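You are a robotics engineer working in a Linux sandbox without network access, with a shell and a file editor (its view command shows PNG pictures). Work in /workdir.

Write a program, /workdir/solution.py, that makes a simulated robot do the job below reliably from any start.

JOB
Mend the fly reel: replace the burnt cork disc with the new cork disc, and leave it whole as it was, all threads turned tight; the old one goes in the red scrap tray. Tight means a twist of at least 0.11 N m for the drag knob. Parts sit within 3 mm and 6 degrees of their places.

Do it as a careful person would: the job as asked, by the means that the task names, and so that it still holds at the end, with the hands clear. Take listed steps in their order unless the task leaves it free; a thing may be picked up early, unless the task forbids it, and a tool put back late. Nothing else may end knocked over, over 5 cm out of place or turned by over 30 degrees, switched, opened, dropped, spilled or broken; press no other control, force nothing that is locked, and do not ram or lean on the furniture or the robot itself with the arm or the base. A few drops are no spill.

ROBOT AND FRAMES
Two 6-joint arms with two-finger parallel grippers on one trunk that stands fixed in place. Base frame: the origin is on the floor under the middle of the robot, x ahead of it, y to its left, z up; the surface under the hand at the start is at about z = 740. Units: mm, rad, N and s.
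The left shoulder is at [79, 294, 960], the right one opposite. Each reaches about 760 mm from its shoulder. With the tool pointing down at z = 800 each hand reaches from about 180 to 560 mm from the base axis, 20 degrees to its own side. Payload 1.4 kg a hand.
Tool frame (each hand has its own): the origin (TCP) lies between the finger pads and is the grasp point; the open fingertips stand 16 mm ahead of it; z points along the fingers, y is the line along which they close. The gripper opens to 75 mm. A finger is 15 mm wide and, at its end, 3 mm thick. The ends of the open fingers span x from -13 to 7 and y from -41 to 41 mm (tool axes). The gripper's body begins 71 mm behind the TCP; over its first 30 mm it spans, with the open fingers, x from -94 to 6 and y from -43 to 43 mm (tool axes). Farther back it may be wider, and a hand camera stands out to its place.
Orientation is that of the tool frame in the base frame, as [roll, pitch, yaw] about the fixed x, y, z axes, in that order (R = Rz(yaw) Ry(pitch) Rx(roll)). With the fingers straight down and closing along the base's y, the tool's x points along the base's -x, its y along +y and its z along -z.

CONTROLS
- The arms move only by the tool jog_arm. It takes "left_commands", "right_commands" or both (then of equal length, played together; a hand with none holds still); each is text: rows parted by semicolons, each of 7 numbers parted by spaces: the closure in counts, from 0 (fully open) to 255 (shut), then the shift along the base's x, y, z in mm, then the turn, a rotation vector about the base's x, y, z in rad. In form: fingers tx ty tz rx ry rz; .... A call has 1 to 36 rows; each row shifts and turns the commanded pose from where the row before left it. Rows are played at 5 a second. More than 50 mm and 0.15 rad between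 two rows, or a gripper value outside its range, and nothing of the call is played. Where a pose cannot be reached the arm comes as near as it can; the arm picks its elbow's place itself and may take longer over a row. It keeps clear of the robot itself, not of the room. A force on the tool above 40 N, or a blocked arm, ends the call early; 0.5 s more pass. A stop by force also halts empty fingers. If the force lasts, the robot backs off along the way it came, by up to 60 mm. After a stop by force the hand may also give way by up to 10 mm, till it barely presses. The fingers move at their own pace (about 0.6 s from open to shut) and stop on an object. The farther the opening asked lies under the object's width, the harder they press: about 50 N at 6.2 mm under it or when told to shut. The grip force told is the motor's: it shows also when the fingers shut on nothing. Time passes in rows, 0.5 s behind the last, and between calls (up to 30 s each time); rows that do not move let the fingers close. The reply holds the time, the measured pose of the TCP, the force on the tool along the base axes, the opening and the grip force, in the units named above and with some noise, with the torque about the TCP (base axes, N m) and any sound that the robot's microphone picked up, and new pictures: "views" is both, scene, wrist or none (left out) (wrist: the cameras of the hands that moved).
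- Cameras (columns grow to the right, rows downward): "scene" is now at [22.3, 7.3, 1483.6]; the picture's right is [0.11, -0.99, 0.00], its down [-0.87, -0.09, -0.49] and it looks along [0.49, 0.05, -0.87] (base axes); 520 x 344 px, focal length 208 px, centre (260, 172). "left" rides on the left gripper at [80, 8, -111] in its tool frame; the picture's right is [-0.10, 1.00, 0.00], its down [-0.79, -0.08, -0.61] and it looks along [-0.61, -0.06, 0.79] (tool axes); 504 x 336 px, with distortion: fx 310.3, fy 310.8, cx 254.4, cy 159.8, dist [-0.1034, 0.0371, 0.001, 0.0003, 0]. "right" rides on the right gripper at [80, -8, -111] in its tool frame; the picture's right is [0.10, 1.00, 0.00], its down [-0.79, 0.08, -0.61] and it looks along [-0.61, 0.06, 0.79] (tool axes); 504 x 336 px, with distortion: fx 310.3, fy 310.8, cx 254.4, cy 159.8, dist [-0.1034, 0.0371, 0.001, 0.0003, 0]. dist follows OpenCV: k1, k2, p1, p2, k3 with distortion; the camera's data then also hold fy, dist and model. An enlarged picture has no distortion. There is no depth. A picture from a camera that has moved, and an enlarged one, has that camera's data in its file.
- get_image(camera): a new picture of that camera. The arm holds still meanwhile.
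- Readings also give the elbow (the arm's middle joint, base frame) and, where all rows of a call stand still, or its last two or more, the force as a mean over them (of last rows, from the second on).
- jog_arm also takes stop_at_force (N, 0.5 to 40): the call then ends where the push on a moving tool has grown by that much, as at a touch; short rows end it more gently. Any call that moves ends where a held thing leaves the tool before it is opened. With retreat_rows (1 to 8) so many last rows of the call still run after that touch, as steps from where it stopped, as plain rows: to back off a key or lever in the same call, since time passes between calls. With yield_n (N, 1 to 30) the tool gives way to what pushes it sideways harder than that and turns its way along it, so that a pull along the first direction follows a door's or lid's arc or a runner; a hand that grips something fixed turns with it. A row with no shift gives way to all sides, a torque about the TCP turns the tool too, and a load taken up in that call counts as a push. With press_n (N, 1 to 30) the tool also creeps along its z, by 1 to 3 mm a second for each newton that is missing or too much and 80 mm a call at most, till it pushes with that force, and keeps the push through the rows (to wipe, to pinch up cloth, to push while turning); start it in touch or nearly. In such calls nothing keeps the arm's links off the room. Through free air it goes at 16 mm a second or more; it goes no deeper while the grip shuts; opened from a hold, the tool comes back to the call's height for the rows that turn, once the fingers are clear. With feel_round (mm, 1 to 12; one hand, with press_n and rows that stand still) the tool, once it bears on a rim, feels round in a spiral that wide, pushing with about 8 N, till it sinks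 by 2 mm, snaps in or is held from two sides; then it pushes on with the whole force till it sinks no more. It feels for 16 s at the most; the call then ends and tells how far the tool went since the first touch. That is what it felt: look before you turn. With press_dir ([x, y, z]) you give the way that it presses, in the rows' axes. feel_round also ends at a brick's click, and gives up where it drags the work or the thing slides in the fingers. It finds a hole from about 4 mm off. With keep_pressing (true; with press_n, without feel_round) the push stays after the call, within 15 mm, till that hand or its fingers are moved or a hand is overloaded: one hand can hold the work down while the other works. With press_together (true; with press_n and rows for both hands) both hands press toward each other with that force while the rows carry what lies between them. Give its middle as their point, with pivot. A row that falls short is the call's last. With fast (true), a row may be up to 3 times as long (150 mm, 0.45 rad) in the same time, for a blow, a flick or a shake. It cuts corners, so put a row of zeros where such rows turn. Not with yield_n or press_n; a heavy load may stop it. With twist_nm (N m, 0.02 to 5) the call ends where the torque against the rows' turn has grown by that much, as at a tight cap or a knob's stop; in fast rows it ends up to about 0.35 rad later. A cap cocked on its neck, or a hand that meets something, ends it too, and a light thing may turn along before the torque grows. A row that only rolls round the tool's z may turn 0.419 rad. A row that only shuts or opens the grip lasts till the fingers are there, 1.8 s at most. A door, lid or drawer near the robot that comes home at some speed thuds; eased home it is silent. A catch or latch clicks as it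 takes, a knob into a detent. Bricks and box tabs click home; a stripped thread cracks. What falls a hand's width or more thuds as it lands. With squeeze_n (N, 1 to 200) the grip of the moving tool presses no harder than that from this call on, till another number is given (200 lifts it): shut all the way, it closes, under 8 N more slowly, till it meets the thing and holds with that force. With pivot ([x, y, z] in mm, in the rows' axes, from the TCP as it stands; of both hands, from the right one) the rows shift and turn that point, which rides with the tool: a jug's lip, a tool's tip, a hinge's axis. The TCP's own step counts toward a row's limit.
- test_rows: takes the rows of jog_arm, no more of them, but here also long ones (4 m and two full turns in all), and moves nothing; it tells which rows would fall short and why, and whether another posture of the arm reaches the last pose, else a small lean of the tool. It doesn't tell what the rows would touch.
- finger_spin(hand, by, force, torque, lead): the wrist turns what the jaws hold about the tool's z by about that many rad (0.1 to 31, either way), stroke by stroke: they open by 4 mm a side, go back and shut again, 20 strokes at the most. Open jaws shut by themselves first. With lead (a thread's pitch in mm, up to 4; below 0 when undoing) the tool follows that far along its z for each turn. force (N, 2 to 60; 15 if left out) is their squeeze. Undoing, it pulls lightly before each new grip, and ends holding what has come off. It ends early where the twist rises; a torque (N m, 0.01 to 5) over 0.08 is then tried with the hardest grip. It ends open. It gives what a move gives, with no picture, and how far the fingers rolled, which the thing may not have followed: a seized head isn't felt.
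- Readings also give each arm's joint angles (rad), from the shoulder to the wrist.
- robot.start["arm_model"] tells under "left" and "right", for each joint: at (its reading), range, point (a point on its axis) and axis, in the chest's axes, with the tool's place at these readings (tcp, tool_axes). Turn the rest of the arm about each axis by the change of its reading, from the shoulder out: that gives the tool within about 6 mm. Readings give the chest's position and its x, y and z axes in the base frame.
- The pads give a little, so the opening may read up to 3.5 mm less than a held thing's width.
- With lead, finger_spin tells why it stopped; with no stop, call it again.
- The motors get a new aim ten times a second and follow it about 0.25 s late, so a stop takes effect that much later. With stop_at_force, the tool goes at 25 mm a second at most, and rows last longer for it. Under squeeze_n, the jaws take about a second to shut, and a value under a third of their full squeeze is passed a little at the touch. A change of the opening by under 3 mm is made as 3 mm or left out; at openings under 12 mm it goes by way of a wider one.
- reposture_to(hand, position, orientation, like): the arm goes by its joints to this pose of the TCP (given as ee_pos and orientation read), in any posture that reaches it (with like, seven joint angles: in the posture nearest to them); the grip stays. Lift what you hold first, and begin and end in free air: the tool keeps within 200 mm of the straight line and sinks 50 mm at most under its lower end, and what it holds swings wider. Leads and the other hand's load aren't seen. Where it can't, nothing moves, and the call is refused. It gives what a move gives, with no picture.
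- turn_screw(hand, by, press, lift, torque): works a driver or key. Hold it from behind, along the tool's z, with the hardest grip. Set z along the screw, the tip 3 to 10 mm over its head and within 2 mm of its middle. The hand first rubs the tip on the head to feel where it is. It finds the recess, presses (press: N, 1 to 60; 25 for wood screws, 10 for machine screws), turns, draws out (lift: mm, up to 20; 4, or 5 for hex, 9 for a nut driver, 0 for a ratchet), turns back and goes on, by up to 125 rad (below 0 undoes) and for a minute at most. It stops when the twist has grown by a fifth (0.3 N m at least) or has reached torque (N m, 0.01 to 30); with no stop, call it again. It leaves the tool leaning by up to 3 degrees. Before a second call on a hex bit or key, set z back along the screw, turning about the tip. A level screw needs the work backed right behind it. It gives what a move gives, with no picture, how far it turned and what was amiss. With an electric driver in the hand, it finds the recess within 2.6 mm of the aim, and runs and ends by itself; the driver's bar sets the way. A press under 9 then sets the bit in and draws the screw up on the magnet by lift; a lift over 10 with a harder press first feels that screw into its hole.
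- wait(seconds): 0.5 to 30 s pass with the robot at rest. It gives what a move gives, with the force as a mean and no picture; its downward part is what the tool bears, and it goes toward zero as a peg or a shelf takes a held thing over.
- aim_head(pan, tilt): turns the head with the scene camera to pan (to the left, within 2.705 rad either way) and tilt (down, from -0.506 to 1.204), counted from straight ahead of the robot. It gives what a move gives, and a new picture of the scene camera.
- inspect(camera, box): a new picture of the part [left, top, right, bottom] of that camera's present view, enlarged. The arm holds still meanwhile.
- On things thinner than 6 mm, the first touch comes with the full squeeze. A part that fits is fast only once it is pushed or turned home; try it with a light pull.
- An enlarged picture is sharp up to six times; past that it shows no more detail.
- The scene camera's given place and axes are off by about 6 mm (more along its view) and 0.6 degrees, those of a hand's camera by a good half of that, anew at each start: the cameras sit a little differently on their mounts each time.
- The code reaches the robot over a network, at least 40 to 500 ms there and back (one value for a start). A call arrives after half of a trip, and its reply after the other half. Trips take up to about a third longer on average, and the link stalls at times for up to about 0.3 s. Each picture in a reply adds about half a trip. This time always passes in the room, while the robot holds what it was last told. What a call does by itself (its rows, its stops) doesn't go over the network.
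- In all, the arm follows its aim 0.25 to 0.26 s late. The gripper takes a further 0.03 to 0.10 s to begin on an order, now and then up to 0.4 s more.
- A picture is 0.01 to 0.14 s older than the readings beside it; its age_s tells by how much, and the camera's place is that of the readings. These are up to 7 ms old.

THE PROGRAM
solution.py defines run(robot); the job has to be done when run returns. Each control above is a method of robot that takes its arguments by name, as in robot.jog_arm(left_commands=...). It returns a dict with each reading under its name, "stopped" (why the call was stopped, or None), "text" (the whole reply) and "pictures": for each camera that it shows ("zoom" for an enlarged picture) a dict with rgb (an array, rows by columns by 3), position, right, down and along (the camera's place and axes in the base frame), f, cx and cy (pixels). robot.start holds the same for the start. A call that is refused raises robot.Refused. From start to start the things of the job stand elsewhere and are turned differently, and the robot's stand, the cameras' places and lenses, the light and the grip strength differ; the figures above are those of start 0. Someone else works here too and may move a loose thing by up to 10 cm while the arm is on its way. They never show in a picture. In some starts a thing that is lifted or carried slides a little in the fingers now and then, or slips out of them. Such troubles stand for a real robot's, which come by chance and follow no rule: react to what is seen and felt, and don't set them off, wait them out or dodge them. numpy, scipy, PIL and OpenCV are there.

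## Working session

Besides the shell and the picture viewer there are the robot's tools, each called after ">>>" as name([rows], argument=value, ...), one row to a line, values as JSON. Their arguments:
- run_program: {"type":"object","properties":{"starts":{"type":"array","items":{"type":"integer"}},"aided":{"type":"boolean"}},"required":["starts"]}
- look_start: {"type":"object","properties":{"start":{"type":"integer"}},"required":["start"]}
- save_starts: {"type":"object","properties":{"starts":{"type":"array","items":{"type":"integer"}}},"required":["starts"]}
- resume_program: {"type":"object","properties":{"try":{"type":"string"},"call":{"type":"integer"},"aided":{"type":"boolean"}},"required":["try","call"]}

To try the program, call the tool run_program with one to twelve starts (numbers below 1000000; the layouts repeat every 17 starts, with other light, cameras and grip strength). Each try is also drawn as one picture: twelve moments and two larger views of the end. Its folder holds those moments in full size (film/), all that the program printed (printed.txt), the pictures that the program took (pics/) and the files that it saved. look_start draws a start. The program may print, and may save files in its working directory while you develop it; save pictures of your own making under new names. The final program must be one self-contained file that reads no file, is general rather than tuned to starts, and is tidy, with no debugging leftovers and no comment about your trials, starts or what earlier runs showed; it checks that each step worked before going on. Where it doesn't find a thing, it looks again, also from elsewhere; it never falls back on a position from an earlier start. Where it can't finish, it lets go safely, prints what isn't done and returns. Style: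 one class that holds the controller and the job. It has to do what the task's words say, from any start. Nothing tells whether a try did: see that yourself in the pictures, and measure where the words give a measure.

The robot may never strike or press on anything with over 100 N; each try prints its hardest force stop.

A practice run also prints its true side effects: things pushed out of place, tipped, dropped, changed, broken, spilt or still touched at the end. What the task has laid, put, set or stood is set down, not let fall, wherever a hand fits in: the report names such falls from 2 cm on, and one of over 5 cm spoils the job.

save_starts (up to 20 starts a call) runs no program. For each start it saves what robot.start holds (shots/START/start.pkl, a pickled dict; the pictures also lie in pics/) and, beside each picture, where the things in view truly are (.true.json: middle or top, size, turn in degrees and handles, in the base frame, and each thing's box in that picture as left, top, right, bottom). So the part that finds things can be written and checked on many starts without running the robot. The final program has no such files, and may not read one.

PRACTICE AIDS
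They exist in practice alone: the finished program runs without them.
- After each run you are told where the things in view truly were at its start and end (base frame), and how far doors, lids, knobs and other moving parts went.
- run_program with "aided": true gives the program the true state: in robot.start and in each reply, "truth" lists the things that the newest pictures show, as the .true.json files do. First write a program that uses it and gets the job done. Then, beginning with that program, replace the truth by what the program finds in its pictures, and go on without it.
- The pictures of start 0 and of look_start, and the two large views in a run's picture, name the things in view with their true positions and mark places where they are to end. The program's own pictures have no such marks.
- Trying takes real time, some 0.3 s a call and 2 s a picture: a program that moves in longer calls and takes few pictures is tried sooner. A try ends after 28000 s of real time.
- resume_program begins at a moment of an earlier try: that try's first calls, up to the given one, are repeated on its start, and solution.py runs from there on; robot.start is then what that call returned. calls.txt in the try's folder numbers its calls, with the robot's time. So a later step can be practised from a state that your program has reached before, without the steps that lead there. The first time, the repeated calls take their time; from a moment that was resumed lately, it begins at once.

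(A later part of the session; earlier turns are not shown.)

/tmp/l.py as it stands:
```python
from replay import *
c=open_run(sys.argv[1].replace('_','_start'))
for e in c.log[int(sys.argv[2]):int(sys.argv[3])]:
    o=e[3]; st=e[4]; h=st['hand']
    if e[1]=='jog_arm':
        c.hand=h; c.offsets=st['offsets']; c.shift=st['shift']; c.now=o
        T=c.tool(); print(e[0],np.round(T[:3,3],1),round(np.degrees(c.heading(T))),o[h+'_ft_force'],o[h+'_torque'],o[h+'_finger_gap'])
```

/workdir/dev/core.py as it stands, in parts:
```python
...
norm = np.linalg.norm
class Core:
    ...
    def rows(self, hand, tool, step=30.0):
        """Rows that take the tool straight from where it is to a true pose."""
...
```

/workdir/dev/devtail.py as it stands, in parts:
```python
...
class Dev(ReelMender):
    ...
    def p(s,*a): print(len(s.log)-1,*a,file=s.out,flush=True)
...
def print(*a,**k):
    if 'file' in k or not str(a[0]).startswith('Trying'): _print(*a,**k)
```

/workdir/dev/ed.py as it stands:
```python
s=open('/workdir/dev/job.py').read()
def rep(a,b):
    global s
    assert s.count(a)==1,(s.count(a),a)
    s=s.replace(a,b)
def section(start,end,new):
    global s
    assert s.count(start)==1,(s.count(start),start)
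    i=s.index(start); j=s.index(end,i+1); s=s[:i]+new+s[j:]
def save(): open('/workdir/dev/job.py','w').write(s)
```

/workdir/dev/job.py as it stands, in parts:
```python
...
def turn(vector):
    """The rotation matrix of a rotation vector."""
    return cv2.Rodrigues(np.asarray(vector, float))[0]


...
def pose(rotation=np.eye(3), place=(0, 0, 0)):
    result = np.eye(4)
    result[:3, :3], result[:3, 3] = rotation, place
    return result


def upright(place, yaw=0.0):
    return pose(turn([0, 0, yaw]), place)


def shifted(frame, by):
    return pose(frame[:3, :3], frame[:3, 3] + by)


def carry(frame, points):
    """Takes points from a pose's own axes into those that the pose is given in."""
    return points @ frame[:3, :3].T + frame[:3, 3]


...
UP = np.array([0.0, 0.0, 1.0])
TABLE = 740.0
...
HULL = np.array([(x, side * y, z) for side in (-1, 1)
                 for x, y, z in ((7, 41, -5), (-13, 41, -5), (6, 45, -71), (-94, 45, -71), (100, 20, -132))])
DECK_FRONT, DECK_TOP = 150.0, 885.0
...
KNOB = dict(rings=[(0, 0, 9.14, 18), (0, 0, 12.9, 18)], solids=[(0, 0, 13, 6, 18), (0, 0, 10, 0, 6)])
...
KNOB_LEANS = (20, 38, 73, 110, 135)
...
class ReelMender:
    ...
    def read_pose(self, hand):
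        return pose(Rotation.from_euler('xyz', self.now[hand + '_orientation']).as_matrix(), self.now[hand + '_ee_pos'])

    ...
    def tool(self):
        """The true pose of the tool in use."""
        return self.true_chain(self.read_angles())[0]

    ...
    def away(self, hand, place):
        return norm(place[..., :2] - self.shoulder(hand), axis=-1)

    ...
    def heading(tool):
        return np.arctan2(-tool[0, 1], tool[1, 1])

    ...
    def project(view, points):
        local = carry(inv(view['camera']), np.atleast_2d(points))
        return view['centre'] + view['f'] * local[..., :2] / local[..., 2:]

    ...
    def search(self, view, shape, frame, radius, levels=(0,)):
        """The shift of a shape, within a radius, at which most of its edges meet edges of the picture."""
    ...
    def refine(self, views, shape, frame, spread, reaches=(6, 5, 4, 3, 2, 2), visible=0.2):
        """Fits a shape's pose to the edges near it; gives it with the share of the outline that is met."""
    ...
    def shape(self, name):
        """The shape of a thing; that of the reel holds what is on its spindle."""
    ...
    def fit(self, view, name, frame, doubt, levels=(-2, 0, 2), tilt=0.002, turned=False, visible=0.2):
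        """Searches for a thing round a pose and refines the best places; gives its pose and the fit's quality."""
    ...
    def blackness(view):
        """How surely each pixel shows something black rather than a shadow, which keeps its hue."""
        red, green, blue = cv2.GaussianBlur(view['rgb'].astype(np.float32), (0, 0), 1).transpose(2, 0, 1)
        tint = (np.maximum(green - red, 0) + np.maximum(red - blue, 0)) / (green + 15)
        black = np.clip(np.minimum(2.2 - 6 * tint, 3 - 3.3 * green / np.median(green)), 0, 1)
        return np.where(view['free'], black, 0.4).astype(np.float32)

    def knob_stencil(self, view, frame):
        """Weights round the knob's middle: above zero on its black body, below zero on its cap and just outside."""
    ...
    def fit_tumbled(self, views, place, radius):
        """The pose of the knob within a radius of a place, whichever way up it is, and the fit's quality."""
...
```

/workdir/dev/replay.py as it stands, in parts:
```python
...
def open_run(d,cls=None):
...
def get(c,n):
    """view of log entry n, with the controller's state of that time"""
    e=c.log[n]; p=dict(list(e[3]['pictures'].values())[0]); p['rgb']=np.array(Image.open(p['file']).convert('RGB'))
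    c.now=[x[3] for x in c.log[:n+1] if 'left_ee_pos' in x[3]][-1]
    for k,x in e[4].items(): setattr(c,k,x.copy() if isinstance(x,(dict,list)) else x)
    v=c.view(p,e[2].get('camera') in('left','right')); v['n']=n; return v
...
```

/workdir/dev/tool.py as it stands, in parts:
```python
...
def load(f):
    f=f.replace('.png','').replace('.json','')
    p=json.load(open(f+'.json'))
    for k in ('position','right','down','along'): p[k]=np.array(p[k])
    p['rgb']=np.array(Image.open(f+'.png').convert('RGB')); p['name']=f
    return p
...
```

```bash
cd /workdir && awk '$1>=348 && $1<=382' runs/038_start139/out.txt | cut -c1-190 | head -40; echo; awk '$1>=242 && $1<=298' runs/038_start141/out.txt | cut -c1-190 | head -50; echo; awk '$1>=300 && $1<=332' runs/038_start139/out.txt | cut -c1-190 | head -24
```

```text
348    TUMBLED 30 0.55 [321.01  68.81 747.  ] [  1. -90.]
348    truth [('drag knob', [318.0, 61.0, 749.0], 61.0, 0)]
348 RESCUED spool
348    truth [('drag knob', [318.0, 61.0, 749.0], 61.0, 0)]
348 PICK knob left
351   see knob 0.75 [321.09  70.58 739.78] [ 0. -0.] -0.0 in tool [ 1.24  1.35 95.42]
351    heading [-41.29  56.11] 4.6
355 TROUBLE RuntimeError('something is in the way of the fingers')
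357 PICK knob left
360   see knob 0.81 [321.02  68.71 737.22] [-0.  0.] 0.0 in tool [ 1.34 -1.79 98.62]
360    heading [-41.53  38.68] 8.8
363 TROUBLE RuntimeError('something is in the way of the fingers')
366 PICK knob left
369   see knob 0.85 [321.03  68.51 736.73] [-0.  0.] -0.0 in tool [-0.19  1.64 99.18]
369    heading [-41.55  32.93] 10.7
371   see knob 0.9 [320.83  69.95 738.75] [-0.01 -0.  ] 0.0 in tool [-0.57  0.79 37.62]
374   see knob 0.75 [320.51  69.54 738.72] [-0.02  0.  ] -0.0 in tool [ 0.54  1.28 20.21]
375 gripped t 787.6 [321.2   69.73 758.75] [-0.15  0.04 32.99] F [0.0, -0.3, 0.4] T [0.01, -0.03, 0.02] gap 27.0 27.7
378    truth [('reel frame', [337.0, -12.0, 769.0], -68.0, 0), ('drag knob', [317.0, 61.0, 820.0], 62.0, 0)]
379   see held knob 0.85 [320.78  69.91 809.01] [-0.07  0.05] 0.1 in tool [ 0.54 -0.01 20.32]
382 DROP 87 [361.77  82.21]
382 TROUBLE RuntimeError('dropped')

242    TUMBLED 30 0.46 [ 434.29 -200.63  747.  ] [  1. -90.]
242    truth [('drag knob', [439.0, -203.0, 749.0], -49.0, 0)]
242 RESCUED spool
242    truth [('drag knob', [439.0, -203.0, 749.0], -49.0, 0)]
242 PICK knob right
245   see knob 0.89 [ 433.73 -199.9   741.37] [0. 0.] -0.0 in tool [ 0.41  2.56 93.82]
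245    heading [ 14.99 -65.22] 0.0
251   see knob 0.93 [ 434.5  -203.56  738.45] [0.01 0.01] 0.0 in tool [-7.51 -4.12 47.6 ]
253 TROUBLE RuntimeError('something is in the way of the fingers')
256 PICK knob right
259   see knob 0.87 [ 434.67 -199.92  739.12] [-0.  0.] 0.0 in tool [ 0.17  4.44 98.51]
259    heading [ 14.95 -36.61] 7.4
263 TROUBLE RuntimeError('something is in the way of the fingers')
266 PICK knob right
269   see knob 0.89 [ 434.68 -199.63  739.68] [-0.  0.] 0.0 in tool [ 2.54  0.09 95.62]
269    heading [ 15.   -25.11] 10.7
273 TROUBLE RuntimeError('something is in the way of the fingers')
276 PICK knob right
279   see knob 0.89 [ 434.62 -199.68  740.05] [-0.  0.] 0.0 in tool [ 2.38  0.13 95.27]
279    heading [ 14.99 -53.76] 9.7
282   see knob 0.96 [ 434.26 -201.58  739.69] [0.   0.01] -0.0 in tool [-0.41 -0.64 41.3 ]
285   see knob 0.81 [ 433.96 -201.03  739.52] [0.01 0.02] -0.0 in tool [ 1.42  1.12 20.15]
287   see knob 0.85 [ 434.13 -200.47  739.22] [0.01 0.04] 0.0 in tool [ 1.41  1.04 20.13]
290   see knob 0.82 [ 433.78 -199.73  739.38] [0.02 0.06] 0.0 in tool [ 1.08  0.58 19.94]
291 gripped t 656.2 [ 433.73 -200.21  758.68] [ -0.29  -0.12 -53.69] F [1.2, -0.2, 1.1] T [-0.03, -0.03, 0.01] gap 26.9 28.6
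294    truth [('reel frame', [451.0, -130.0, 769.0], -58.0, 0), ('drag knob', [438.0, -202.0, 820.0], -48.0, 0)]
295   see held knob 0.95 [ 433.91 -199.71  810.02] [-0.06 -0.13] 0.1 in tool [ 0.73  0.25 19.5 ]
298 DROP 23 [ 433.2 -155.5]
298 TROUBLE RuntimeError('dropped')

306    TUMBLED 30 0.56 [391.35  59.46 747.  ] [  1. -90.]
306    truth [('drag knob', [387.0, 50.0, 749.0], 59.0, 0)]
306 RESCUED spool
306    truth [('drag knob', [387.0, 50.0, 749.0], 59.0, 0)]
306 PICK knob left
309   see knob 0.81 [392.11  60.23 738.07] [-0.  0.] -0.0 in tool [-0.35  4.01 95.63]
309    heading [-35.82   4.29] 0.0
311   see knob 0.16 [385.82  61.16 735.32] [3.57 2.16] 0.1 in tool [ 6.59  1.25 43.4 ]
311 TROUBLE RuntimeError('the knob is no longer where it was')
313 PICK knob left
316   see knob 0.22 [382.5   33.86 733.84] [-0. -0.] -0.0 in tool [ -6.57 -28.21 100.71]
318   see knob 0.79 [439.67  10.33 736.59] [0. 0.] -0.0 in tool [-112.44 -102.33  150.44]
320   see knob 0.85 [439.68   5.99 737.98] [-0.01  0.01] -0.0 in tool [ 5.21 -6.37 98.53]
320    heading [-37.74 -37.74] 0.0
322   see knob 0.95 [438.22   6.55 740.26] [-0.01  0.01] 0.0 in tool [ 5.68 -0.79 40.89]
324   see knob 0.83 [437.7    6.37 740.49] [-0.03  0.01] 0.0 in tool [ 2.14  0.31 20.69]
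325 gripped t 681.8 [436.1    8.13 757.45] [ -0.01  -7.83 -37.82] F [1.5, 0.6, -0.5] T [-0.01, 0.0, 0.01] gap 26.8 29.0
328    truth [('reel frame', [329.0, -1.0, 769.0], -61.0, 0), ('drag knob', [433.0, -2.0, 818.0], 62.0, 0)]
329   see held knob 0.89 [436.65   6.04 809.34] [ 0.06 -0.1 ] 0.0 in tool [ 0.02  0.01 16.79]
332 DROP 67 [320.44  69.37]
332 TROUBLE RuntimeError('dropped')
```

```bash
cd /workdir && awk '$1>=428' runs/038_start140/out.txt | grep -E "TUMBLED|TROUBLE|STOP|grip |truth" | cut -c1-150 | awk 'NR<=24 || /TROUBLE|STOP/' | head -60
```

```text
428 TROUBLE RuntimeError('dropped')
430    truth [('drag knob', [315.0, 181.0, 749.0], -16.0, 180)]
440    TUMBLED 140 0.47 [320.84 184.79 754.  ] [ 90. -18.]
440    truth [('drag knob', [315.0, 181.0, 749.0], -16.0, 180)]
447    TUMBLED 30 0.74 [320.7  186.73 748.71] [135. 153.]
447    truth [('drag knob', [315.0, 181.0, 749.0], -16.0, 180)]
447    fallen grip 2.2 skew -0.03 crowd 0.0 [-112.   23.   -6.]
463    truth [('drag knob', [268.0, 151.0, 749.0], -90.0, 180)]
471    TUMBLED 140 0.62 [274.46 160.09 751.  ] [179. -90.]
471    truth [('drag knob', [268.0, 151.0, 749.0], -90.0, 180)]
478    TUMBLED 30 0.75 [274.08 157.84 748.71] [135. 133.]
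478    truth [('drag knob', [268.0, 151.0, 749.0], -90.0, 180)]
478    fallen grip 2.5 skew 0.03 crowd 0.0 [-138.    3.  -11.]
495    truth [('drag knob', [267.0, 146.0, 749.0], -150.0, 180)]
503    TUMBLED 140 0.65 [274.61 152.51 747.  ] [179. -90.]
503    truth [('drag knob', [267.0, 146.0, 749.0], -150.0, 180)]
510    TUMBLED 30 0.76 [270.94 154.02 750.71] [135. -70.]
510    truth [('drag knob', [267.0, 146.0, 749.0], -150.0, 180)]
510    fallen grip 2.3 skew -0.01 crowd 0.0 [128.   7. -34.]
526    truth [('drag knob', [268.0, 128.0, 749.0], -176.0, 180)]
534    TUMBLED 140 0.67 [272.64 136.74 752.  ] [ 90. -33.]
534    truth [('drag knob', [268.0, 128.0, 749.0], -176.0, 180)]
541    TUMBLED 30 0.76 [274.11 134.16 748.71] [135. 153.]
541    truth [('drag knob', [268.0, 128.0, 749.0], -176.0, 180)]
559   STOP jog_arm stopped in row 4 (left hand): the arm was blocked (arm near the robot's body); the commanded pose is now the measured one
559 TROUBLE RuntimeError("stopped in row 4 (left hand): the arm was blocked (arm near the robot's body); the commanded pose is now the measured one")
822 TROUBLE RuntimeError('the knob does not stand up')
1085 TROUBLE RuntimeError('the knob does not stand up')
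1185   STOP jog_arm stopped in row 5 (left hand): the arm was blocked (arm near the robot's body); the commanded pose is now the measured one
1185 TROUBLE RuntimeError("stopped in row 5 (left hand): the arm was blocked (arm near the robot's body); the commanded pose is now the measured one")
1317   STOP jog_arm stopped in row 6 (left hand): the arm was blocked (arm near the robot's body); the commanded pose is now the measured one
1317 TROUBLE RuntimeError("stopped in row 6 (left hand): the arm was blocked (arm near the robot's body); the commanded pose is now the measured one")
1485   STOP jog_arm stopped in row 3 (left hand): the arm was blocked (arm near the robot's body); the commanded pose is now the measured one
1485 TROUBLE RuntimeError("stopped in row 3 (left hand): the arm was blocked (arm near the robot's body); the commanded pose is now the measured one")
1487   STOP jog_arm stopped in row 4 (left hand): the arm was blocked (arm near the robot's body); the commanded pose is now the measured one
1487 TROUBLE RuntimeError("stopped in row 4 (left hand): the arm was blocked (arm near the robot's body); the commanded pose is now the measured one")
```

```bash
cd /workdir/dev && export PYTHONPATH=.:$PYTHONPATH && python3 /tmp/l.py 038_141 245 275; echo; python3 /tmp/l.py 038_139 351 364; cat v.py
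```

```text
246 [ 431.6 -193.8  788. ] -65 [1.0, -0.1, 4.0] [0.05, 0.0, 0.03] 40.6
247 [ 432.9 -194.8  787. ] -65 [-1.1, 2.2, 5.3] [-0.01, 0.02, 0.04] 40.6
248 [ 434.3 -194.5  786.7] -65 [-0.9, 0.8, 6.0] [0.13, 0.01, 0.07] 40.6
249 [ 434.7 -194.7  786.5] -65 [-3.2, 0.6, 7.7] [0.18, -0.02, 0.05] 40.6
250 [ 434.9 -195.1  786.3] -65 [-1.1, 2.4, 9.0] [0.17, -0.05, 0.07] 40.6
252 [ 435.9 -196.8  785.6] -65 [-2.2, 3.0, 10.1] [0.18, -0.03, 0.1] 40.6
253 [ 448.1 -211.   784.1] -66 [-1.9, -0.8, 0.1] [0.07, 0.02, 0.04] 40.6
254 [ 450.2 -211.1  783.7] -67 [0.1, 0.9, 0.4] [0.05, 0.05, 0.02] 52.8
255 [ 449.1 -211.1  829.8] -67 [-0.3, 0.4, -1.6] [0.04, 0.0, 0.01] 52.8
256 [ 450.7 -211.5  834.4] -67 [1.0, -0.3, -0.3] [0.02, 0.01, 0.01] 52.8
257 [ 451.4 -212.1  834.6] -67 [1.3, -0.3, -1.0] [0.02, 0.04, 0.01] 39.2
258 [ 435.3 -204.8  838. ] 14 [-1.9, -0.3, -0.4] [0.0, 0.01, -0.06] 39.2
260 [ 433.2 -196.2  788.5] -36 [1.8, 0.1, 4.2] [0.1, 0.03, 0.03] 39.2
261 [ 433.6 -197.5  787.2] -36 [-0.9, 0.4, 6.7] [0.05, -0.03, 0.06] 39.2
262 [ 433.5 -197.1  786.7] -37 [0.6, 0.6, 9.0] [0.13, -0.01, 0.09] 39.2
263 [ 433.8 -196.   788.4] -37 [1.7, -1.0, 4.2] [0.11, 0.1, -0.03] 39.2
264 [ 434.9 -196.3  788.7] -37 [0.4, -0.4, 2.1] [0.11, 0.05, 0.05] 51.1
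265 [ 443.4 -195.1  827.5] -37 [-0.3, 0.0, -0.4] [0.07, -0.02, 0.01] 51.1
266 [ 435.4 -196.3  835. ] -37 [2.0, 0.4, -1.2] [0.01, -0.01, 0.06] 51.1
267 [ 435.4 -197.   836.2] -38 [-0.5, -1.1, -0.1] [0.01, -0.01, -0.01] 40.2
268 [ 436.4 -200.1  835.5] 15 [1.0, -0.5, 0.1] [0.03, 0.02, -0.03] 40.2
270 [ 433.5 -198.3  788.7] -24 [-0.2, -0.1, 3.6] [0.06, -0.06, 0.05] 40.2
271 [ 433.2 -198.6  787.8] -25 [-1.6, 0.3, 6.9] [0.04, -0.02, 0.06] 40.2
272 [ 433.2 -197.8  787.3] -25 [-1.2, -0.5, 9.0] [0.14, 0.06, 0.07] 40.2
273 [ 441.1 -195.1  789.1] -26 [4.7, 0.6, 1.5] [0.06, 0.04, 0.07] 40.2
274 [ 441.9 -195.5  789.5] -26 [-0.6, -0.9, 1.0] [0.02, 0.04, 0.03] 52.1

352 [318.9  65.4 786.7] 55 [0.3, -0.3, 4.5] [-0.1, -0.01, -0.01] 40.0
353 [320.2  65.2 786.1] 56 [-1.5, 0.7, 6.1] [-0.14, -0.05, -0.02] 40.0
354 [322.7  64.7 785.6] 56 [-5.9, 2.2, 9.0] [-0.21, -0.16, 0.0] 40.0
355 [325.5  63.5 788. ] 57 [-1.8, 1.3, 0.0] [-0.07, 0.05, -0.02] 40.0
356 [326.9  63.9 788. ] 57 [-0.5, -0.1, 0.5] [-0.01, 0.02, -0.01] 52.0
357 [329.7  64.  831. ] 57 [-0.2, -0.8, -0.6] [-0.04, 0.0, 0.0] 52.0
358 [330.2  64.  831.8] 57 [-0.2, 0.9, -1.2] [-0.01, -0.02, 0.02] 42.0
359 [323.1  70.6 835.8] -41 [1.0, 0.4, 0.3] [0.02, -0.04, 0.03] 42.0
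361 [314.6  66.5 786.9] 38 [-1.0, 0.5, 4.8] [-0.09, 0.02, -0.02] 42.0
362 [316.3  66.4 786.1] 38 [-3.0, 1.9, 9.2] [-0.19, 0.0, -0.03] 41.8
363 [322.   61.6 787.4] 39 [-1.5, 1.5, 1.1] [-0.04, 0.08, -0.04] 42.0
"""v.py run:idx,idx ... -> /tmp/a.png with masks and the fitted shape"""
from replay import *
ims=[]; sc=float(os.environ.get('S',.9))
for a in sys.argv[1:]:
    r,ns=a.split(':'); c=open_run(r.replace('_','_start'))
    for n in map(int,ns.split(',')):
        v=get(c,n); fs=[f for f in c.fits if f[0]==n]
        if 'tool' in v and not (fs and fs[0][1].startswith('held')): v=c.past_held(v)
        if not os.environ.get('RAW'): v['rgb']=np.where(v['free'][...,None]>0,v['rgb'],v['rgb']*.75+[0,0,50]).astype(np.uint8)
        im=None
        if fs and not os.environ.get('RAW'):
            nm=fs[0][1].replace('held ','').replace('scene ','')
            if nm!='tray': im=draw(v,{**c.shape(nm),'n':24},fs[0][2],sc)
        if im is None: im=cv2.resize(v['rgb'],None,fx=sc,fy=sc,interpolation=cv2.INTER_AREA)
        cv2.putText(im,f'{r}:{n} '+(f'{fs[0][1]} {fs[0][3]:.2f}' if fs else ''),(40,14),0,.5,(255,255,255)); ims.append(im)
sheet(ims,cols=int(os.environ.get('C',3)))
```

```bash
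cd /workdir/dev && export PYTHONPATH=.:$PYTHONPATH && awk '$1>=440 && $1<=447' ../runs/038_start140/out.txt | head -3 >/dev/null; python3 - <<'E'
from replay import *
c=open_run('038_start140')
print([(e[0],e[1]) for e in c.log[440:480] if e[1]=='inspect'])
E
RAW=1 S=0.8 python3 v.py 038_141:245,251,285 038_140:443,445,447
```

```text
[(440, 'inspect'), (443, 'inspect'), (445, 'inspect'), (447, 'inspect'), (467, 'inspect'), (469, 'inspect'), (471, 'inspect'), (474, 'inspect'), (476, 'inspect'), (478, 'inspect')]
```

View /tmp/a.png

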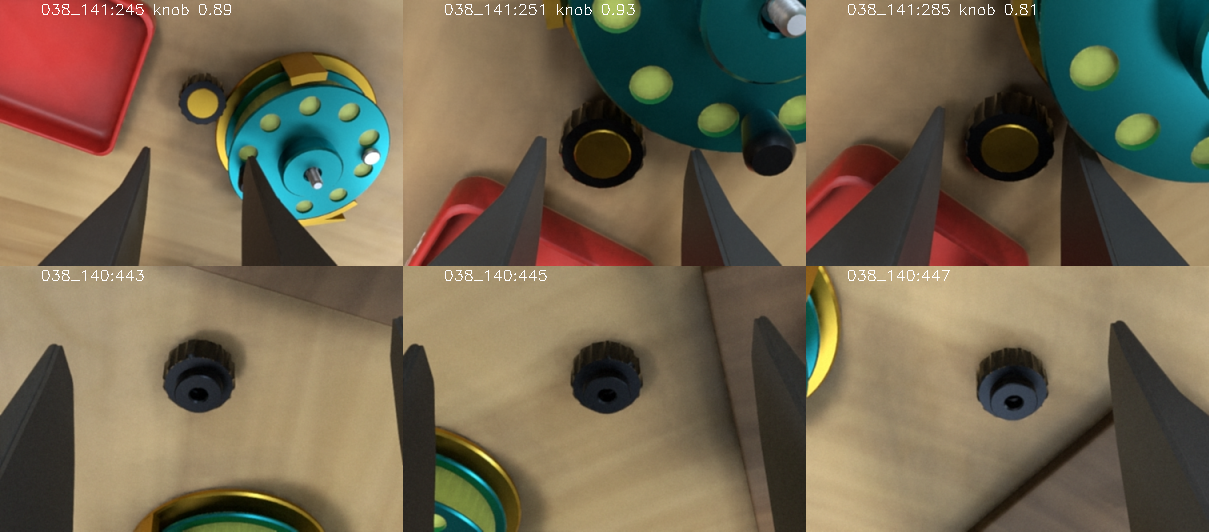

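```bash
cd /workdir/dev && export PYTHONPATH=.:$PYTHONPATH && python3 - <<'E'
from replay import *
c=open_run('038_start140')
for n in (559,1185,1317,1485,1487):
  for e in c.log[n-2:n+1]:
    o=e[3]; st=e[4]; h=st['hand']
    if e[1]!='jog_arm': print(e[0],e[1]); continue
    c.hand=h; c.offsets=st['offsets']; c.shift=st['shift']; c.now=o
    T=c.tool(); rows=np.array([r.split() for r in e[2][h+'_commands'].split(';')],float)
    H=carry(c.read_pose(h),HULL)
    print(e[0],T[:3,3].round(),'head',round(np.degrees(c.heading(T))),'lean',round(np.degrees(np.arccos(-T[2,2]))),'q',o[h+'_joint angles'],'elbow',o[h+'_elbow'],'sum',rows[:,1:].sum(0).round(1),len(rows),'hull',H[H[:,0].argmin()].round(),round(c.away(h,H).min()),o[h+'_ft_force'])
  print()
E
```

```text
557 [268. 143. 784.] head -105 lean 29 q [1.082, 0.639, 0.0, 2.025, 0.756, 1.908, -0.604] elbow [143.0, 143.0, 1172.1] sum [-0.1  0.2 25.4  0.   0.   0. ] 8 hull [177.  14. 799.] 208 [0.3, -1.4, -1.7]
558 [268. 143. 784.] head -105 lean 29 q [1.084, 0.634, 0.0, 2.032, 0.75, 1.906, -0.606] elbow [143.0, 144.1, 1172.9] sum [0. 0. 0. 0. 0. 0.] 2 hull [177.  15. 800.] 207 [0.1, -0.6, -1.2]
559 [268. 143. 794.] head -105 lean 29 q [1.082, 0.604, 0.0, 2.028, 0.784, 1.908, -0.606] elbow [140.0, 149.9, 1177.0] sum [-0.3  0.5 50.4  0.   0.   0. ] 8 hull [177.  15. 810.] 207 [0.1, -1.3, -0.5]

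1183 [267. 145. 783.] head -105 lean 29 q [1.086, 0.639, 0.0, 2.033, 0.752, 1.915, -0.604] elbow [143.2, 143.2, 1172.0] sum [-0.1  0.2 25.4  0.   0.   0. ] 8 hull [176.  17. 798.] 207 [-0.4, -0.6, -1.5]
1184 [267. 144. 783.] head -105 lean 29 q [1.084, 0.639, 0.0, 2.032, 0.754, 1.909, -0.607] elbow [143.2, 143.2, 1172.0] sum [0. 0. 0. 0. 0. 0.] 2 hull [176.  16. 798.] 207 [0.1, 0.1, 0.3]
1185 [267. 144. 810.] head -105 lean 29 q [1.087, 0.562, 0.0, 2.019, 0.843, 1.909, -0.606] elbow [134.8, 158.0, 1183.0] sum [-0.3  0.5 51.4  0.   0.   0. ] 8 hull [175.  16. 825.] 207 [-0.6, 0.1, 0.1]

1315 [269. 142. 784.] head -105 lean 29 q [1.084, 0.642, 0.0, 2.023, 0.757, 1.911, -0.611] elbow [143.0, 143.2, 1172.0] sum [-0.1  0.2 25.4  0.   0.   0. ] 8 hull [177.  15. 799.] 209 [-0.8, 0.0, -1.6]
1316 [269. 142. 785.] head -105 lean 29 q [1.084, 0.635, 0.0, 2.023, 0.757, 1.911, -0.611] elbow [143.1, 144.0, 1171.9] sum [0. 0. 0. 0. 0. 0.] 2 hull [177.  14. 800.] 209 [0.2, -0.8, -0.3]
1317 [268. 143. 819.] head -105 lean 29 q [1.086, 0.538, 0.0, 2.009, 0.873, 1.911, -0.613] elbow [132.1, 163.0, 1187.0] sum [-0.3  0.5 49.5  0.   0.   0. ] 8 hull [176.  15. 835.] 208 [-0.6, 0.5, 0.1]

1483 [268. 143. 784.] head -105 lean 29 q [1.084, 0.635, 0.0, 2.032, 0.752, 1.909, -0.613] elbow [142.9, 144.0, 1173.2] sum [-0.1  0.2 25.4  0.   0.   0. ] 8 hull [177.  16. 799.] 208 [0.9, 0.1, -1.2]
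1484 [268. 143. 785.] head -105 lean 29 q [1.082, 0.632, 0.0, 2.032, 0.754, 1.908, -0.609] elbow [142.9, 145.0, 1173.0] sum [0. 0. 0. 0. 0. 0.] 2 hull [177.  16. 800.] 208 [-0.6, -1.3, -0.5]
1485 [268. 143. 789.] head -105 lean 29 q [1.084, 0.621, 0.0, 2.032, 0.766, 1.909, -0.611] elbow [141.1, 147.0, 1175.0] sum [-0.3  0.5 49.9  0.   0.   0. ] 8 hull [176.  16. 804.] 207 [0.1, 0.0, -0.6]

1485 [268. 143. 789.] head -105 lean 29 q [1.084, 0.621, 0.0, 2.032, 0.766, 1.909, -0.611] elbow [141.1, 147.0, 1175.0] sum [-0.3  0.5 49.9  0.   0.   0. ] 8 hull [176.  16. 804.] 207 [0.1, 0.0, -0.6]
1486 [268. 143. 789.] head -105 lean 29 q [1.084, 0.621, 0.0, 2.032, 0.766, 1.908, -0.611] elbow [141.1, 147.0, 1175.0] sum [0. 0. 0. 0. 0. 0.] 2 hull [176.  16. 804.] 207 [-0.4, 0.9, -0.4]
1487 [268. 145. 798.] head -105 lean 29 q [1.08, 0.595, 0.0, 2.03, 0.798, 1.908, -0.611] elbow [139.0, 151.9, 1178.8] sum [-0.3  0.5 45.9  0.   0.   0. ] 8 hull [177.  17. 813.] 207 [-0.4, -0.3, -0.3]
```

```bash
cd /workdir/dev && export PYTHONPATH=.:$PYTHONPATH && cat > /tmp/p41.py <<'E'
import ed
ed.rep('''# The tilts (degrees) at which the knob rests on a table, with the height of its middle, and those at which it may lean.
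KNOB_RESTS = {1: 10.0, 56: 13.9, 90: 13.7, 179: 8.0}
''','''# The tilts (degrees) at which the knob rests on a table, and those at which it may lean on something.
KNOB_RESTS = (1, 56, 90, 179)
''')
ed.section("        for tilt in (*KNOB_RESTS, *KNOB_LEANS):","        return max(fits, key=lambda fit: fit[1])\n\n    def plan",'''        for degrees in KNOB_RESTS + KNOB_LEANS:
            tilt = np.radians(degrees)
            lift = spots[:, 2] - TABLE - max(radius * np.sin(tilt) + (10 - z) * np.cos(tilt)
                                             for _, _, radius, *ends in KNOB['solids'] for z in ends)
            odds = 0.1 * (degrees in KNOB_RESTS) * (lift < 4) - (lift < -3)
            for way in np.arange(0, 2 * np.pi, 0.25 / np.sin(tilt)):
                frame = pose(turn(turn(UP * way) @ [tilt, 0, 0]), place) @ upright((0, 0, -10))
                votes = odds + np.mean([np.pad(cv2.filter2D(black, -1, self.knob_stencil(view, frame)), 1)[v, u]
                                        for view, black, (u, v) in zip(views, blacks, pixels)], axis=0)
                fits.append((shifted(frame, spots[votes.argmax()] - place), votes.max()))
''')
ed.rep('''        if norm((tool - self.tool())[:2, 3]) > 12:
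            self.lift''','''        way = (tool - self.tool())[:3, 3]
        if norm(way[:2]) > 12 or way[2] < -40:
            self.lift''')
ed.rep("if min(gaps) < 20 or corner[0] > beyond or corner[2] < TABLE + 27:","if min(gaps) < 20 or not DECK_FRONT + 55 < corner[0] < beyond or corner[2] < TABLE + 27:")
ed.save()
E
python3 /tmp/p41.py; cat > /tmp/kt.py <<'E'
from replay import *
import re
from multiprocessing import Pool
def one(a):
    d,n,line,truth,centre=a
    c=open_run(d); ns=[e[0] for e in c.log[:n+1] if e[1]=='inspect'][-3:]
    vs=[get(c,k) for k in ns]
    F,q=c.fit_tumbled(vs,centre,30)
    return d[-12:],n,round(q,2),round(np.degrees(np.arccos(F[2,2]))),round(carry(F,UP*9)[2]),line,truth
jobs=[]
for d in sorted(glob.glob('/workdir/runs/03[789]_start*')+glob.glob('/workdir/runs/04*_start*')):
    L=open(d+'/out.txt').read().split('\n'); k=0
    for i,l in enumerate(L):
        if 'TUMBLED 140' in l: centre=np.array(re.search(r'\[(.*?)\]',l).group(1).split(),float)
        if 'TUMBLED 30' in l:
            k+=1
            if k>12: break
            t=eval(L[i+1].split('truth')[1])[0]
            jobs.append((d,int(l.split()[0]),re.findall(r'\[(.*?)\]',l)[1].split()[0],(t[1][2],t[3]),centre))
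cv2.setNumThreads(1)
with Pool(os.cpu_count()) as p: R=p.map(one,jobs)
print(len(R),'fits; min q',sorted(r[2] for r in R)[:5])
for r in R:
    if abs(r[3]-r[6][1])>3 or abs(r[4]-r[6][0])>4: print(r)
E
nproc; time python3 /tmp/kt.py
```

```text
2
77 fits; min q [np.float64(0.29), np.float64(0.48), np.float64(0.5), np.float64(0.52), np.float64(0.52)]
('037_start135', 258, np.float64(0.72), 56, 787, '56.', (788.0, 49))
('037_start136', 265, np.float64(0.29), 56, 781, '56.', (754.0, 90))
('037_start137', 226, np.float64(0.68), 90, 750, '179.', (749.0, 180))
('037_start137', 257, np.float64(0.69), 90, 750, '179.', (749.0, 180))
('037_start138', 256, np.float64(0.74), 90, 750, '179.', (751.0, 170))
('037_start138', 280, np.float64(0.74), 90, 750, '179.', (751.0, 171))
('037_start138', 303, np.float64(0.71), 179, 751, '179.', (751.0, 171))
('037_start138', 327, np.float64(0.73), 90, 750, '179.', (751.0, 171))
('037_start138', 351, np.float64(0.74), 179, 753, '135.', (751.0, 171))
('037_start138', 379, np.float64(0.62), 90, 750, '179.', (749.0, 180))
('038_start140', 379, np.float64(0.73), 38, 787, '38.', (788.0, 46))
('038_start140', 478, np.float64(0.79), 90, 750, '135.', (749.0, 180))
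('038_start140', 541, np.float64(0.79), 90, 750, '135.', (749.0, 180))
('038_start140', 578, np.float64(0.79), 90, 750, '135.', (749.0, 180))
('038_start140', 610, np.float64(0.78), 90, 750, '135.', (749.0, 180))
real	2m9.153s
user	4m7.702s
sys	0m1.421s
```

```bash
cd /workdir/dev && export PYTHONPATH=.:$PYTHONPATH && cat > /tmp/kt2.py <<'E'
from replay import *
import re
from multiprocessing import Pool
SH=dict(KNOB,rings=KNOB['rings']+[(0,0,10,0),(0,0,3,0),(0,0,13,6)])
def cands(self,views,place,radius):
    axis = np.linspace(-radius, radius, 71)
    spots = np.stack(np.meshgrid(place[0] + axis, place[1] + axis, TABLE + np.arange(4, 70, 2)), -1).reshape(-1, 3)
    blacks = [self.blackness(view) for view in views]
    pixels = [np.clip(self.project(view, spots) + 1, 0, np.add(view['free'].shape[::-1], 1)).astype(int).T for view in views]
    fits=[]
    for degrees in KNOB_RESTS + KNOB_LEANS:
        tilt = np.radians(degrees)
        lift = spots[:, 2] - TABLE - max(r * np.sin(tilt) + (10 - z) * np.cos(tilt) for _, _, r, *ends in KNOB['solids'] for z in ends)
        odds = 0.06 * (degrees in KNOB_RESTS) * (lift < 4) + 0.03*np.minimum(lift+1,0)
        for way in np.arange(0, 2 * np.pi, 0.25 / np.sin(tilt)):
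            frame = pose(turn(turn(UP * way) @ [tilt, 0, 0]), place) @ upright((0, 0, -10))
            votes = odds + np.mean([np.pad(cv2.filter2D(black, -1, self.knob_stencil(view, frame)), 1)[v, u] for view, black, (u, v) in zip(views, blacks, pixels)], axis=0)
            fits.append((shifted(frame, spots[votes.argmax()] - place), votes.max(),degrees))
    fits.sort(key=lambda f:-f[1]); out=[]
    for F,q,dg in fits[:24]:
        G,e=self.refine(views,SH,F,(2,2,2,0.05,0.05,0.05),(6,4,3,2))
        out.append((dg,q,e,F,G))
    return out
def one(a):
    d,n,line,truth,centre=a
    c=open_run(d); ns=[e[0] for e in c.log[:n+1] if e[1]=='inspect'][-3:]
    vs=[get(c,k) for k in ns]
    return d[-12:],n,truth,cands(c,vs,centre,30)
jobs=[]
for d in sorted(glob.glob('/workdir/runs/03[789]_start*')+glob.glob('/workdir/runs/04*_start*')):
    L=open(d+'/out.txt').read().split('\n'); k=0
    for i,l in enumerate(L):
        if 'TUMBLED 140' in l: centre=np.array(re.search(r'\[(.*?)\]',l).group(1).split(),float)
        if 'TUMBLED 30' in l:
            k+=1
            if k>12: break
            t=eval(L[i+1].split('truth')[1])[0]
            jobs.append((d,int(l.split()[0]),0,(t[1][2],t[3]),centre))
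cv2.setNumThreads(1)
with Pool(2) as p: R=p.map(one,jobs)
pickle.dump(R,open('/tmp/kc.pkl','wb'))
E
time python3 /tmp/kt2.py; python3 - <<'E'
import pickle,numpy as np
R=pickle.load(open('/tmp/kc.pkl','rb'))
for w in (0,0.25,0.5,1,3):
    bad=[];marg=[]
    for d,n,t,C in R:
        s=[q+w*e for dg,q,e,F,G in C]; b=int(np.argmax(s))
        if abs(C[b][0]-t[1])>12: bad.append((d[-3:],n,C[b][0],t[1]))
        else: marg.append(s[b]-max([x for x,c in zip(s,C) if abs(c[0]-t[1])>25],default=0))
    print(w,bad,np.round(sorted(marg)[:8],2))
for d,n,t,C in R:
    if t[1]>160: print(d,n,[(dg,round(float(q),2),round(e,2)) for dg,q,e,F,G in sorted(C,key=lambda c:-c[1]-c[2])[:4]])
E
```

```text
0 [('136', 265, 56, 90), ('140', 478, 90, 180)] [0.   0.   0.01 0.01 0.01 0.01 0.01 0.01]
0.25 [('136', 265, 56, 90)] [0.02 0.02 0.02 0.03 0.03 0.03 0.03 0.03]
0.5 [('136', 265, 73, 90)] [0.02 0.02 0.03 0.03 0.04 0.04 0.05 0.05]
1 [('136', 265, 110, 90), ('138', 303, 90, 171)] [0.02 0.04 0.05 0.05 0.07 0.09 0.09 0.1 ]
3 [('136', 265, 110, 90), ('138', 303, 135, 171), ('138', 327, 135, 171)] [0.03 0.05 0.07 0.08 0.21 0.25 0.26 0.26]
037_start137 226 [(179, 0.63, 0.41), (90, 0.62, 0.32), (90, 0.59, 0.3), (110, 0.55, 0.33)]
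037_start137 257 [(179, 0.64, 0.52), (90, 0.63, 0.38), (90, 0.58, 0.36), (135, 0.56, 0.35)]
037_start137 298 [(179, 0.71, 0.51), (90, 0.64, 0.26), (90, 0.62, 0.27), (90, 0.61, 0.25)]
037_start138 256 [(179, 0.69, 0.31), (90, 0.65, 0.28), (90, 0.65, 0.28), (90, 0.68, 0.25)]
037_start138 280 [(179, 0.7, 0.3), (90, 0.65, 0.3), (90, 0.65, 0.29), (90, 0.69, 0.25)]
037_start138 303 [(90, 0.63, 0.3), (179, 0.67, 0.24), (135, 0.6, 0.32), (90, 0.64, 0.26)]
037_start138 327 [(179, 0.68, 0.25), (135, 0.62, 0.3), (90, 0.67, 0.23), (90, 0.65, 0.26)]
037_start138 351 [(179, 0.7, 0.28), (90, 0.68, 0.26), (90, 0.66, 0.28), (90, 0.67, 0.26)]
037_start138 379 [(179, 0.55, 0.33), (90, 0.54, 0.24), (90, 0.54, 0.22), (90, 0.5, 0.26)]
038_start140 447 [(179, 0.72, 0.5), (90, 0.66, 0.19), (90, 0.63, 0.2), (90, 0.69, 0.14)]
038_start140 478 [(179, 0.73, 0.32), (90, 0.73, 0.2), (90, 0.7, 0.23), (135, 0.67, 0.21)]
038_start140 510 [(179, 0.75, 0.48), (90, 0.73, 0.19), (90, 0.73, 0.18), (90, 0.69, 0.22)]
038_start140 541 [(179, 0.73, 0.29), (90, 0.73, 0.2), (90, 0.73, 0.16), (90, 0.68, 0.21)]
038_start140 578 [(179, 0.73, 0.22), (90, 0.69, 0.21), (90, 0.73, 0.17), (90, 0.7, 0.18)]
038_start140 610 [(179, 0.73, 0.35), (90, 0.72, 0.18), (135, 0.69, 0.21), (90, 0.7, 0.19)]
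real	2m1.596s
user	3m52.896s
sys	0m1.045s
```

```bash
cd /workdir/dev && export PYTHONPATH=.:$PYTHONPATH && cat > /tmp/kb.py <<'E'
from replay import *
ims=[]
for d,n in (('038_start140',478),('037_start138',303),('037_start137',226)):
    c=open_run(d); ns=[e[0] for e in c.log[:n+1] if e[1]=='inspect'][-3:]
    for k in ns:
        v=get(c,k); b=c.blackness(v); g=cv2.GaussianBlur(v['rgb'][...,1].astype(np.float32),(0,0),1)
        dk=np.clip(3-6*g/np.median(g),0,1)
        sl=(slice(70,270),slice(150,350))
        ims.append(np.vstack([v['rgb'][sl],*[np.dstack([x[sl]*255]*3).astype(np.uint8) for x in (b,dk)]]))
Image.fromarray(np.hstack(ims)).resize((1350,450)).save('/tmp/a.png')
E
python3 /tmp/kb.py
```

```text
(no output)
```

View /tmp/a.png

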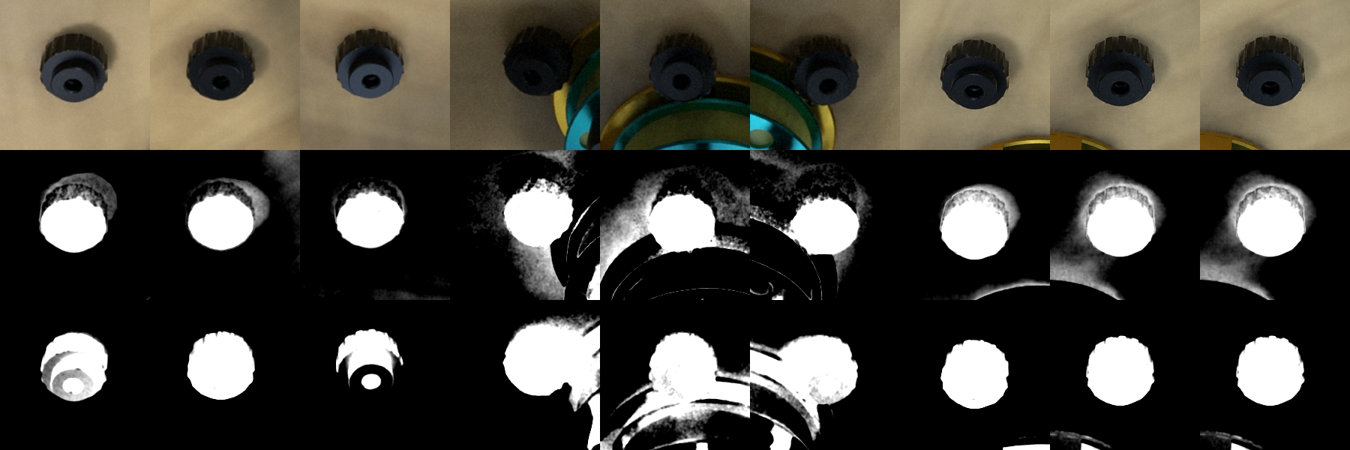

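```bash
cd /workdir/dev && export PYTHONPATH=.:$PYTHONPATH && python3 - <<'E'
import ed
ed.section('    def blackness(view):','    def knob_stencil','''    def blackness(view):
        """How surely each pixel shows something black rather than a shadow, which is lighter and keeps its hue."""
        red, green, blue = cv2.GaussianBlur(view['rgb'].astype(np.float32), (0, 0), 1).transpose(2, 0, 1)
        tint = (np.maximum(green - red, 0) + np.maximum(red - blue, 0)) / (green + 15)
        light = green / np.median(green)
        black = np.maximum(np.clip(np.minimum(2.2 - 6 * tint, 3 - 3.3 * light), 0, 1), np.clip(2.4 - 5 * light, 0, 0.8))
        return np.where(view['free'], black, 0.4).astype(np.float32)

''')
ed.save()
E
cat > /tmp/kev.py <<'E'
import pickle,numpy as np
R=pickle.load(open('/tmp/kc.pkl','rb'))
for w in (0,0.25,0.5,1):
    bad=[];marg=[]
    for d,n,t,C in R:
        s=[q+w*e for dg,q,e,F,G in C]; b=int(np.argmax(s))
        if abs(C[b][0]-t[1])>12: bad.append((d[-3:],n,C[b][0],t[1]))
        else: marg.append(s[b]-max([x for x,c in zip(s,C) if abs(c[0]-t[1])>25],default=0))
    print(w,bad,np.round(sorted(marg)[:12],2))
print(np.round(sorted(C[0][1] for d,n,t,C in R)[:10],2))
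for d,n,t,C in R:
    if t[1]>160: print(d,n,[(dg,round(float(q),2),round(e,2)) for dg,q,e,F,G in C[:3]])
E
python3 /tmp/kt2.py; python3 /tmp/kev.py
```

```text
0 [] [0.01 0.05 0.05 0.05 0.06 0.06 0.06 0.07 0.07 0.09 0.09 0.1 ]
0.25 [] [0.02 0.06 0.08 0.09 0.09 0.1  0.1  0.11 0.11 0.11 0.14 0.14]
0.5 [] [0.01 0.07 0.11 0.11 0.12 0.13 0.14 0.14 0.15 0.15 0.17 0.18]
1 [] [0.01 0.09 0.14 0.15 0.16 0.18 0.21 0.21 0.22 0.22 0.23 0.24]
[0.33 0.52 0.53 0.55 0.55 0.55 0.56 0.56 0.58 0.62]
037_start137 226 [(179, 0.64, 0.4), (90, 0.59, 0.28), (90, 0.57, 0.29)]
037_start137 257 [(179, 0.65, 0.52), (90, 0.6, 0.36), (90, 0.58, 0.23)]
037_start137 298 [(179, 0.75, 0.51), (90, 0.6, 0.23), (90, 0.6, 0.25)]
037_start138 256 [(179, 0.55, 0.43), (90, 0.49, 0.28), (90, 0.48, 0.24)]
037_start138 280 [(179, 0.55, 0.38), (90, 0.48, 0.26), (90, 0.47, 0.3)]
037_start138 303 [(179, 0.52, 0.38), (90, 0.46, 0.29), (90, 0.45, 0.27)]
037_start138 327 [(179, 0.53, 0.43), (90, 0.47, 0.26), (90, 0.46, 0.25)]
037_start138 351 [(179, 0.56, 0.42), (90, 0.48, 0.28), (90, 0.48, 0.27)]
037_start138 379 [(179, 0.55, 0.38), (90, 0.46, 0.24), (90, 0.46, 0.21)]
038_start140 447 [(179, 0.8, 0.51), (90, 0.57, 0.17), (90, 0.55, 0.24)]
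038_start140 478 [(179, 0.79, 0.44), (90, 0.61, 0.22), (90, 0.61, 0.27)]
038_start140 510 [(179, 0.79, 0.51), (90, 0.61, 0.27), (90, 0.6, 0.19)]
038_start140 541 [(179, 0.82, 0.47), (90, 0.61, 0.23), (90, 0.6, 0.25)]
038_start140 578 [(179, 0.79, 0.44), (90, 0.61, 0.28), (90, 0.61, 0.19)]
038_start140 610 [(179, 0.79, 0.47), (90, 0.59, 0.23), (90, 0.58, 0.2)]
```

```bash
cd /workdir/dev && export PYTHONPATH=.:$PYTHONPATH && python3 - <<'E'
import ed
ed.rep('''            lift = spots[:, 2] - TABLE - max(radius * np.sin(tilt) + (10 - z) * np.cos(tilt)
                                             for _, _, radius, *ends in KNOB['solids'] for z in ends)
            odds = 0.1 * (degrees in KNOB_RESTS) * (lift < 4) - (lift < -3)
''','''            depth = max(r * np.sin(tilt) + (10 - z) * np.cos(tilt) for _, _, r, *ends in KNOB['solids'] for z in ends)
            afloat = spots[:, 2] - depth - TABLE
            odds = 0.06 * (degrees in KNOB_RESTS) * (afloat < 4) + 0.03 * np.minimum(afloat + 1, 0)
''')
ed.save()
E
cat > /tmp/kt3.py <<'E'
from replay import *
import re
from multiprocessing import Pool
def one(a):
    d,n,old,truth,fine=a
    c=open_run(d); ns=[e[0] for e in c.log[:n+1] if e[1]=='inspect'][-3:]
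    vs=[get(c,k) for k in ns]
    F,q=c.fit_tumbled(vs,np.r_[c.places['knob'][:2,3],TABLE+25],140)
    p=carry(F,UP*9)
    return d[-12:],n,round(float(q),2),round(norm(p[:2]-truth[:2])),round(norm(old[:2]-truth[:2]))
jobs=[]
for d in sorted(glob.glob('/workdir/runs/03[789]_start*')+glob.glob('/workdir/runs/04*_start*')):
    L=open(d+'/out.txt').read().split('\n'); k=0
    for i,l in enumerate(L):
        if 'TUMBLED 140' in l:
            k+=1
            if k>12: break
            t=eval(L[i+1].split('truth')[1])[0]
            jobs.append((d,int(l.split()[0]),np.array(re.search(r'\[(.*?)\]',l).group(1).split(),float),np.array(t[1]),0))
cv2.setNumThreads(1)
with Pool(2) as p: R=p.map(one,jobs)
print(len(R),'fits; min q',sorted(r[2] for r in R)[:8])
for r in R:
    if max(r[3:])>18: print(r)
E
time python3 /tmp/kt3.py
```

```text
77 fits; min q [0.28, 0.33, 0.35, 0.35, 0.37, 0.39, 0.39, 0.39]
('037_start136', 257, 0.28, 326, 326)
real	2m5.255s
user	4m0.638s
sys	0m0.639s
```

```bash
cd /workdir && awk '$1>=240 && $1<=330' runs/037_start136/out.txt | cut -c1-130 | head -50
```

```text
241    truth [('reel frame', [384.0, 0.0, 769.0], -110.0, 0), ('drag knob', [380.0, 1.0, 823.0], -102.0, 1)]
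242   see held knob 0.84 [371.81   0.84 814.14] [-0.53  0.46] -110.6 in tool [-0.56  0.06 19.42]
245 DROP 19 [358.08 -10.71]
245 TROUBLE RuntimeError('dropped')
246   lost knob [358.08 -10.71 740.  ] [369.36   1.71 740.8 ]
247    truth [('drag knob', [340.0, 287.0, 754.0], 72.0, 90)]
249   see reel 0.93 [369.75   1.94 740.59] [ 0.02 -0.06] -110.1 in tool [-1.72  1.6  89.83]
250   see reel 0.88 [369.83   2.02 740.85] [-0.08 -0.17] -110.1 in tool [-1.7   1.72 89.57]
250    rise of knob -1.61 0.26
257    TUMBLED 140 0.23 [358.71 -38.16 779.44] [  56. -139.]
257    truth [('drag knob', [340.0, 287.0, 754.0], 72.0, 90)]
265    TUMBLED 30 0.29 [361.66 -33.13 781.44] [56. 31.]
265    truth [('drag knob', [340.0, 287.0, 754.0], 72.0, 90)]
269   see scene knob 0.24 [414.44   7.46 739.7 ] [ 0. -0.] -0.0
270   see scene knob 0.29 [353.3   25.8  739.65] [0. 0.] 0.0
271   see scene knob 0.37 [332.73 288.87 739.8 ] [0. 0.] -0.0
272   see scene knob 0.25 [371.46 -31.76 740.12] [ 0. -0.] -0.0
275   see scene knob 0.24 [352.59  22.43 739.72] [ 0. -0.] 0.0
276   see scene knob 0.47 [330.35 283.97 739.22] [0. 0.] 0.0
277   see scene knob 0.29 [414.22   3.89 739.33] [0. 0.] -0.0
278   see scene knob 0.33 [408.45 -21.31 739.52] [ 0. -0.] 0.0
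281   see scene knob 0.43 [333.37 291.84 740.01] [0. 0.] -0.0
282   see scene knob 0.33 [383.52  -1.62 740.07] [-0.  0.] -0.0
283   see scene knob 0.33 [408.95 -13.74 739.71] [-0.  0.] 0.0
284   see scene knob 0.24 [353.99  34.04 740.29] [-0. -0.] 0.0
287   see knob 0.64 [313.61 294.39 756.42] [-0.  0.] -0.0 in tool [-43.98 -55.95 153.5 ]
296    TUMBLED 140 0.62 [330.59 290.18 752.  ] [ 90. 168.]
296    truth [('drag knob', [340.0, 287.0, 754.0], 72.0, 90)]
303    TUMBLED 30 0.72 [329.74 290.18 752.  ] [ 90. 168.]
303    truth [('drag knob', [340.0, 287.0, 754.0], 72.0, 90)]
303 TROUBLE RuntimeError('there is no room to turn the knob over')
304   lost knob [338.53 288.28 740.  ] [369.83   2.02 740.85]
305    truth [('drag knob', [340.0, 287.0, 754.0], 72.0, 90)]
312    TUMBLED 140 0.64 [327.51 292.07 756.  ] [ 90. 168.]
312    truth [('drag knob', [340.0, 287.0, 754.0], 72.0, 90)]
319    TUMBLED 30 0.7 [329.22 290.36 752.  ] [ 90. 168.]
319    truth [('drag knob', [340.0, 287.0, 754.0], 72.0, 90)]
319 TROUBLE RuntimeError('there is no room to turn the knob over')
320   lost knob [338.02 288.46 740.  ] [369.83   2.02 740.85]
321    truth [('drag knob', [340.0, 287.0, 754.0], 72.0, 90)]
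328    TUMBLED 140 0.66 [331.   292.25 752.  ] [ 90. 168.]
328    truth [('drag knob', [340.0, 287.0, 754.0], 72.0, 90)]
```

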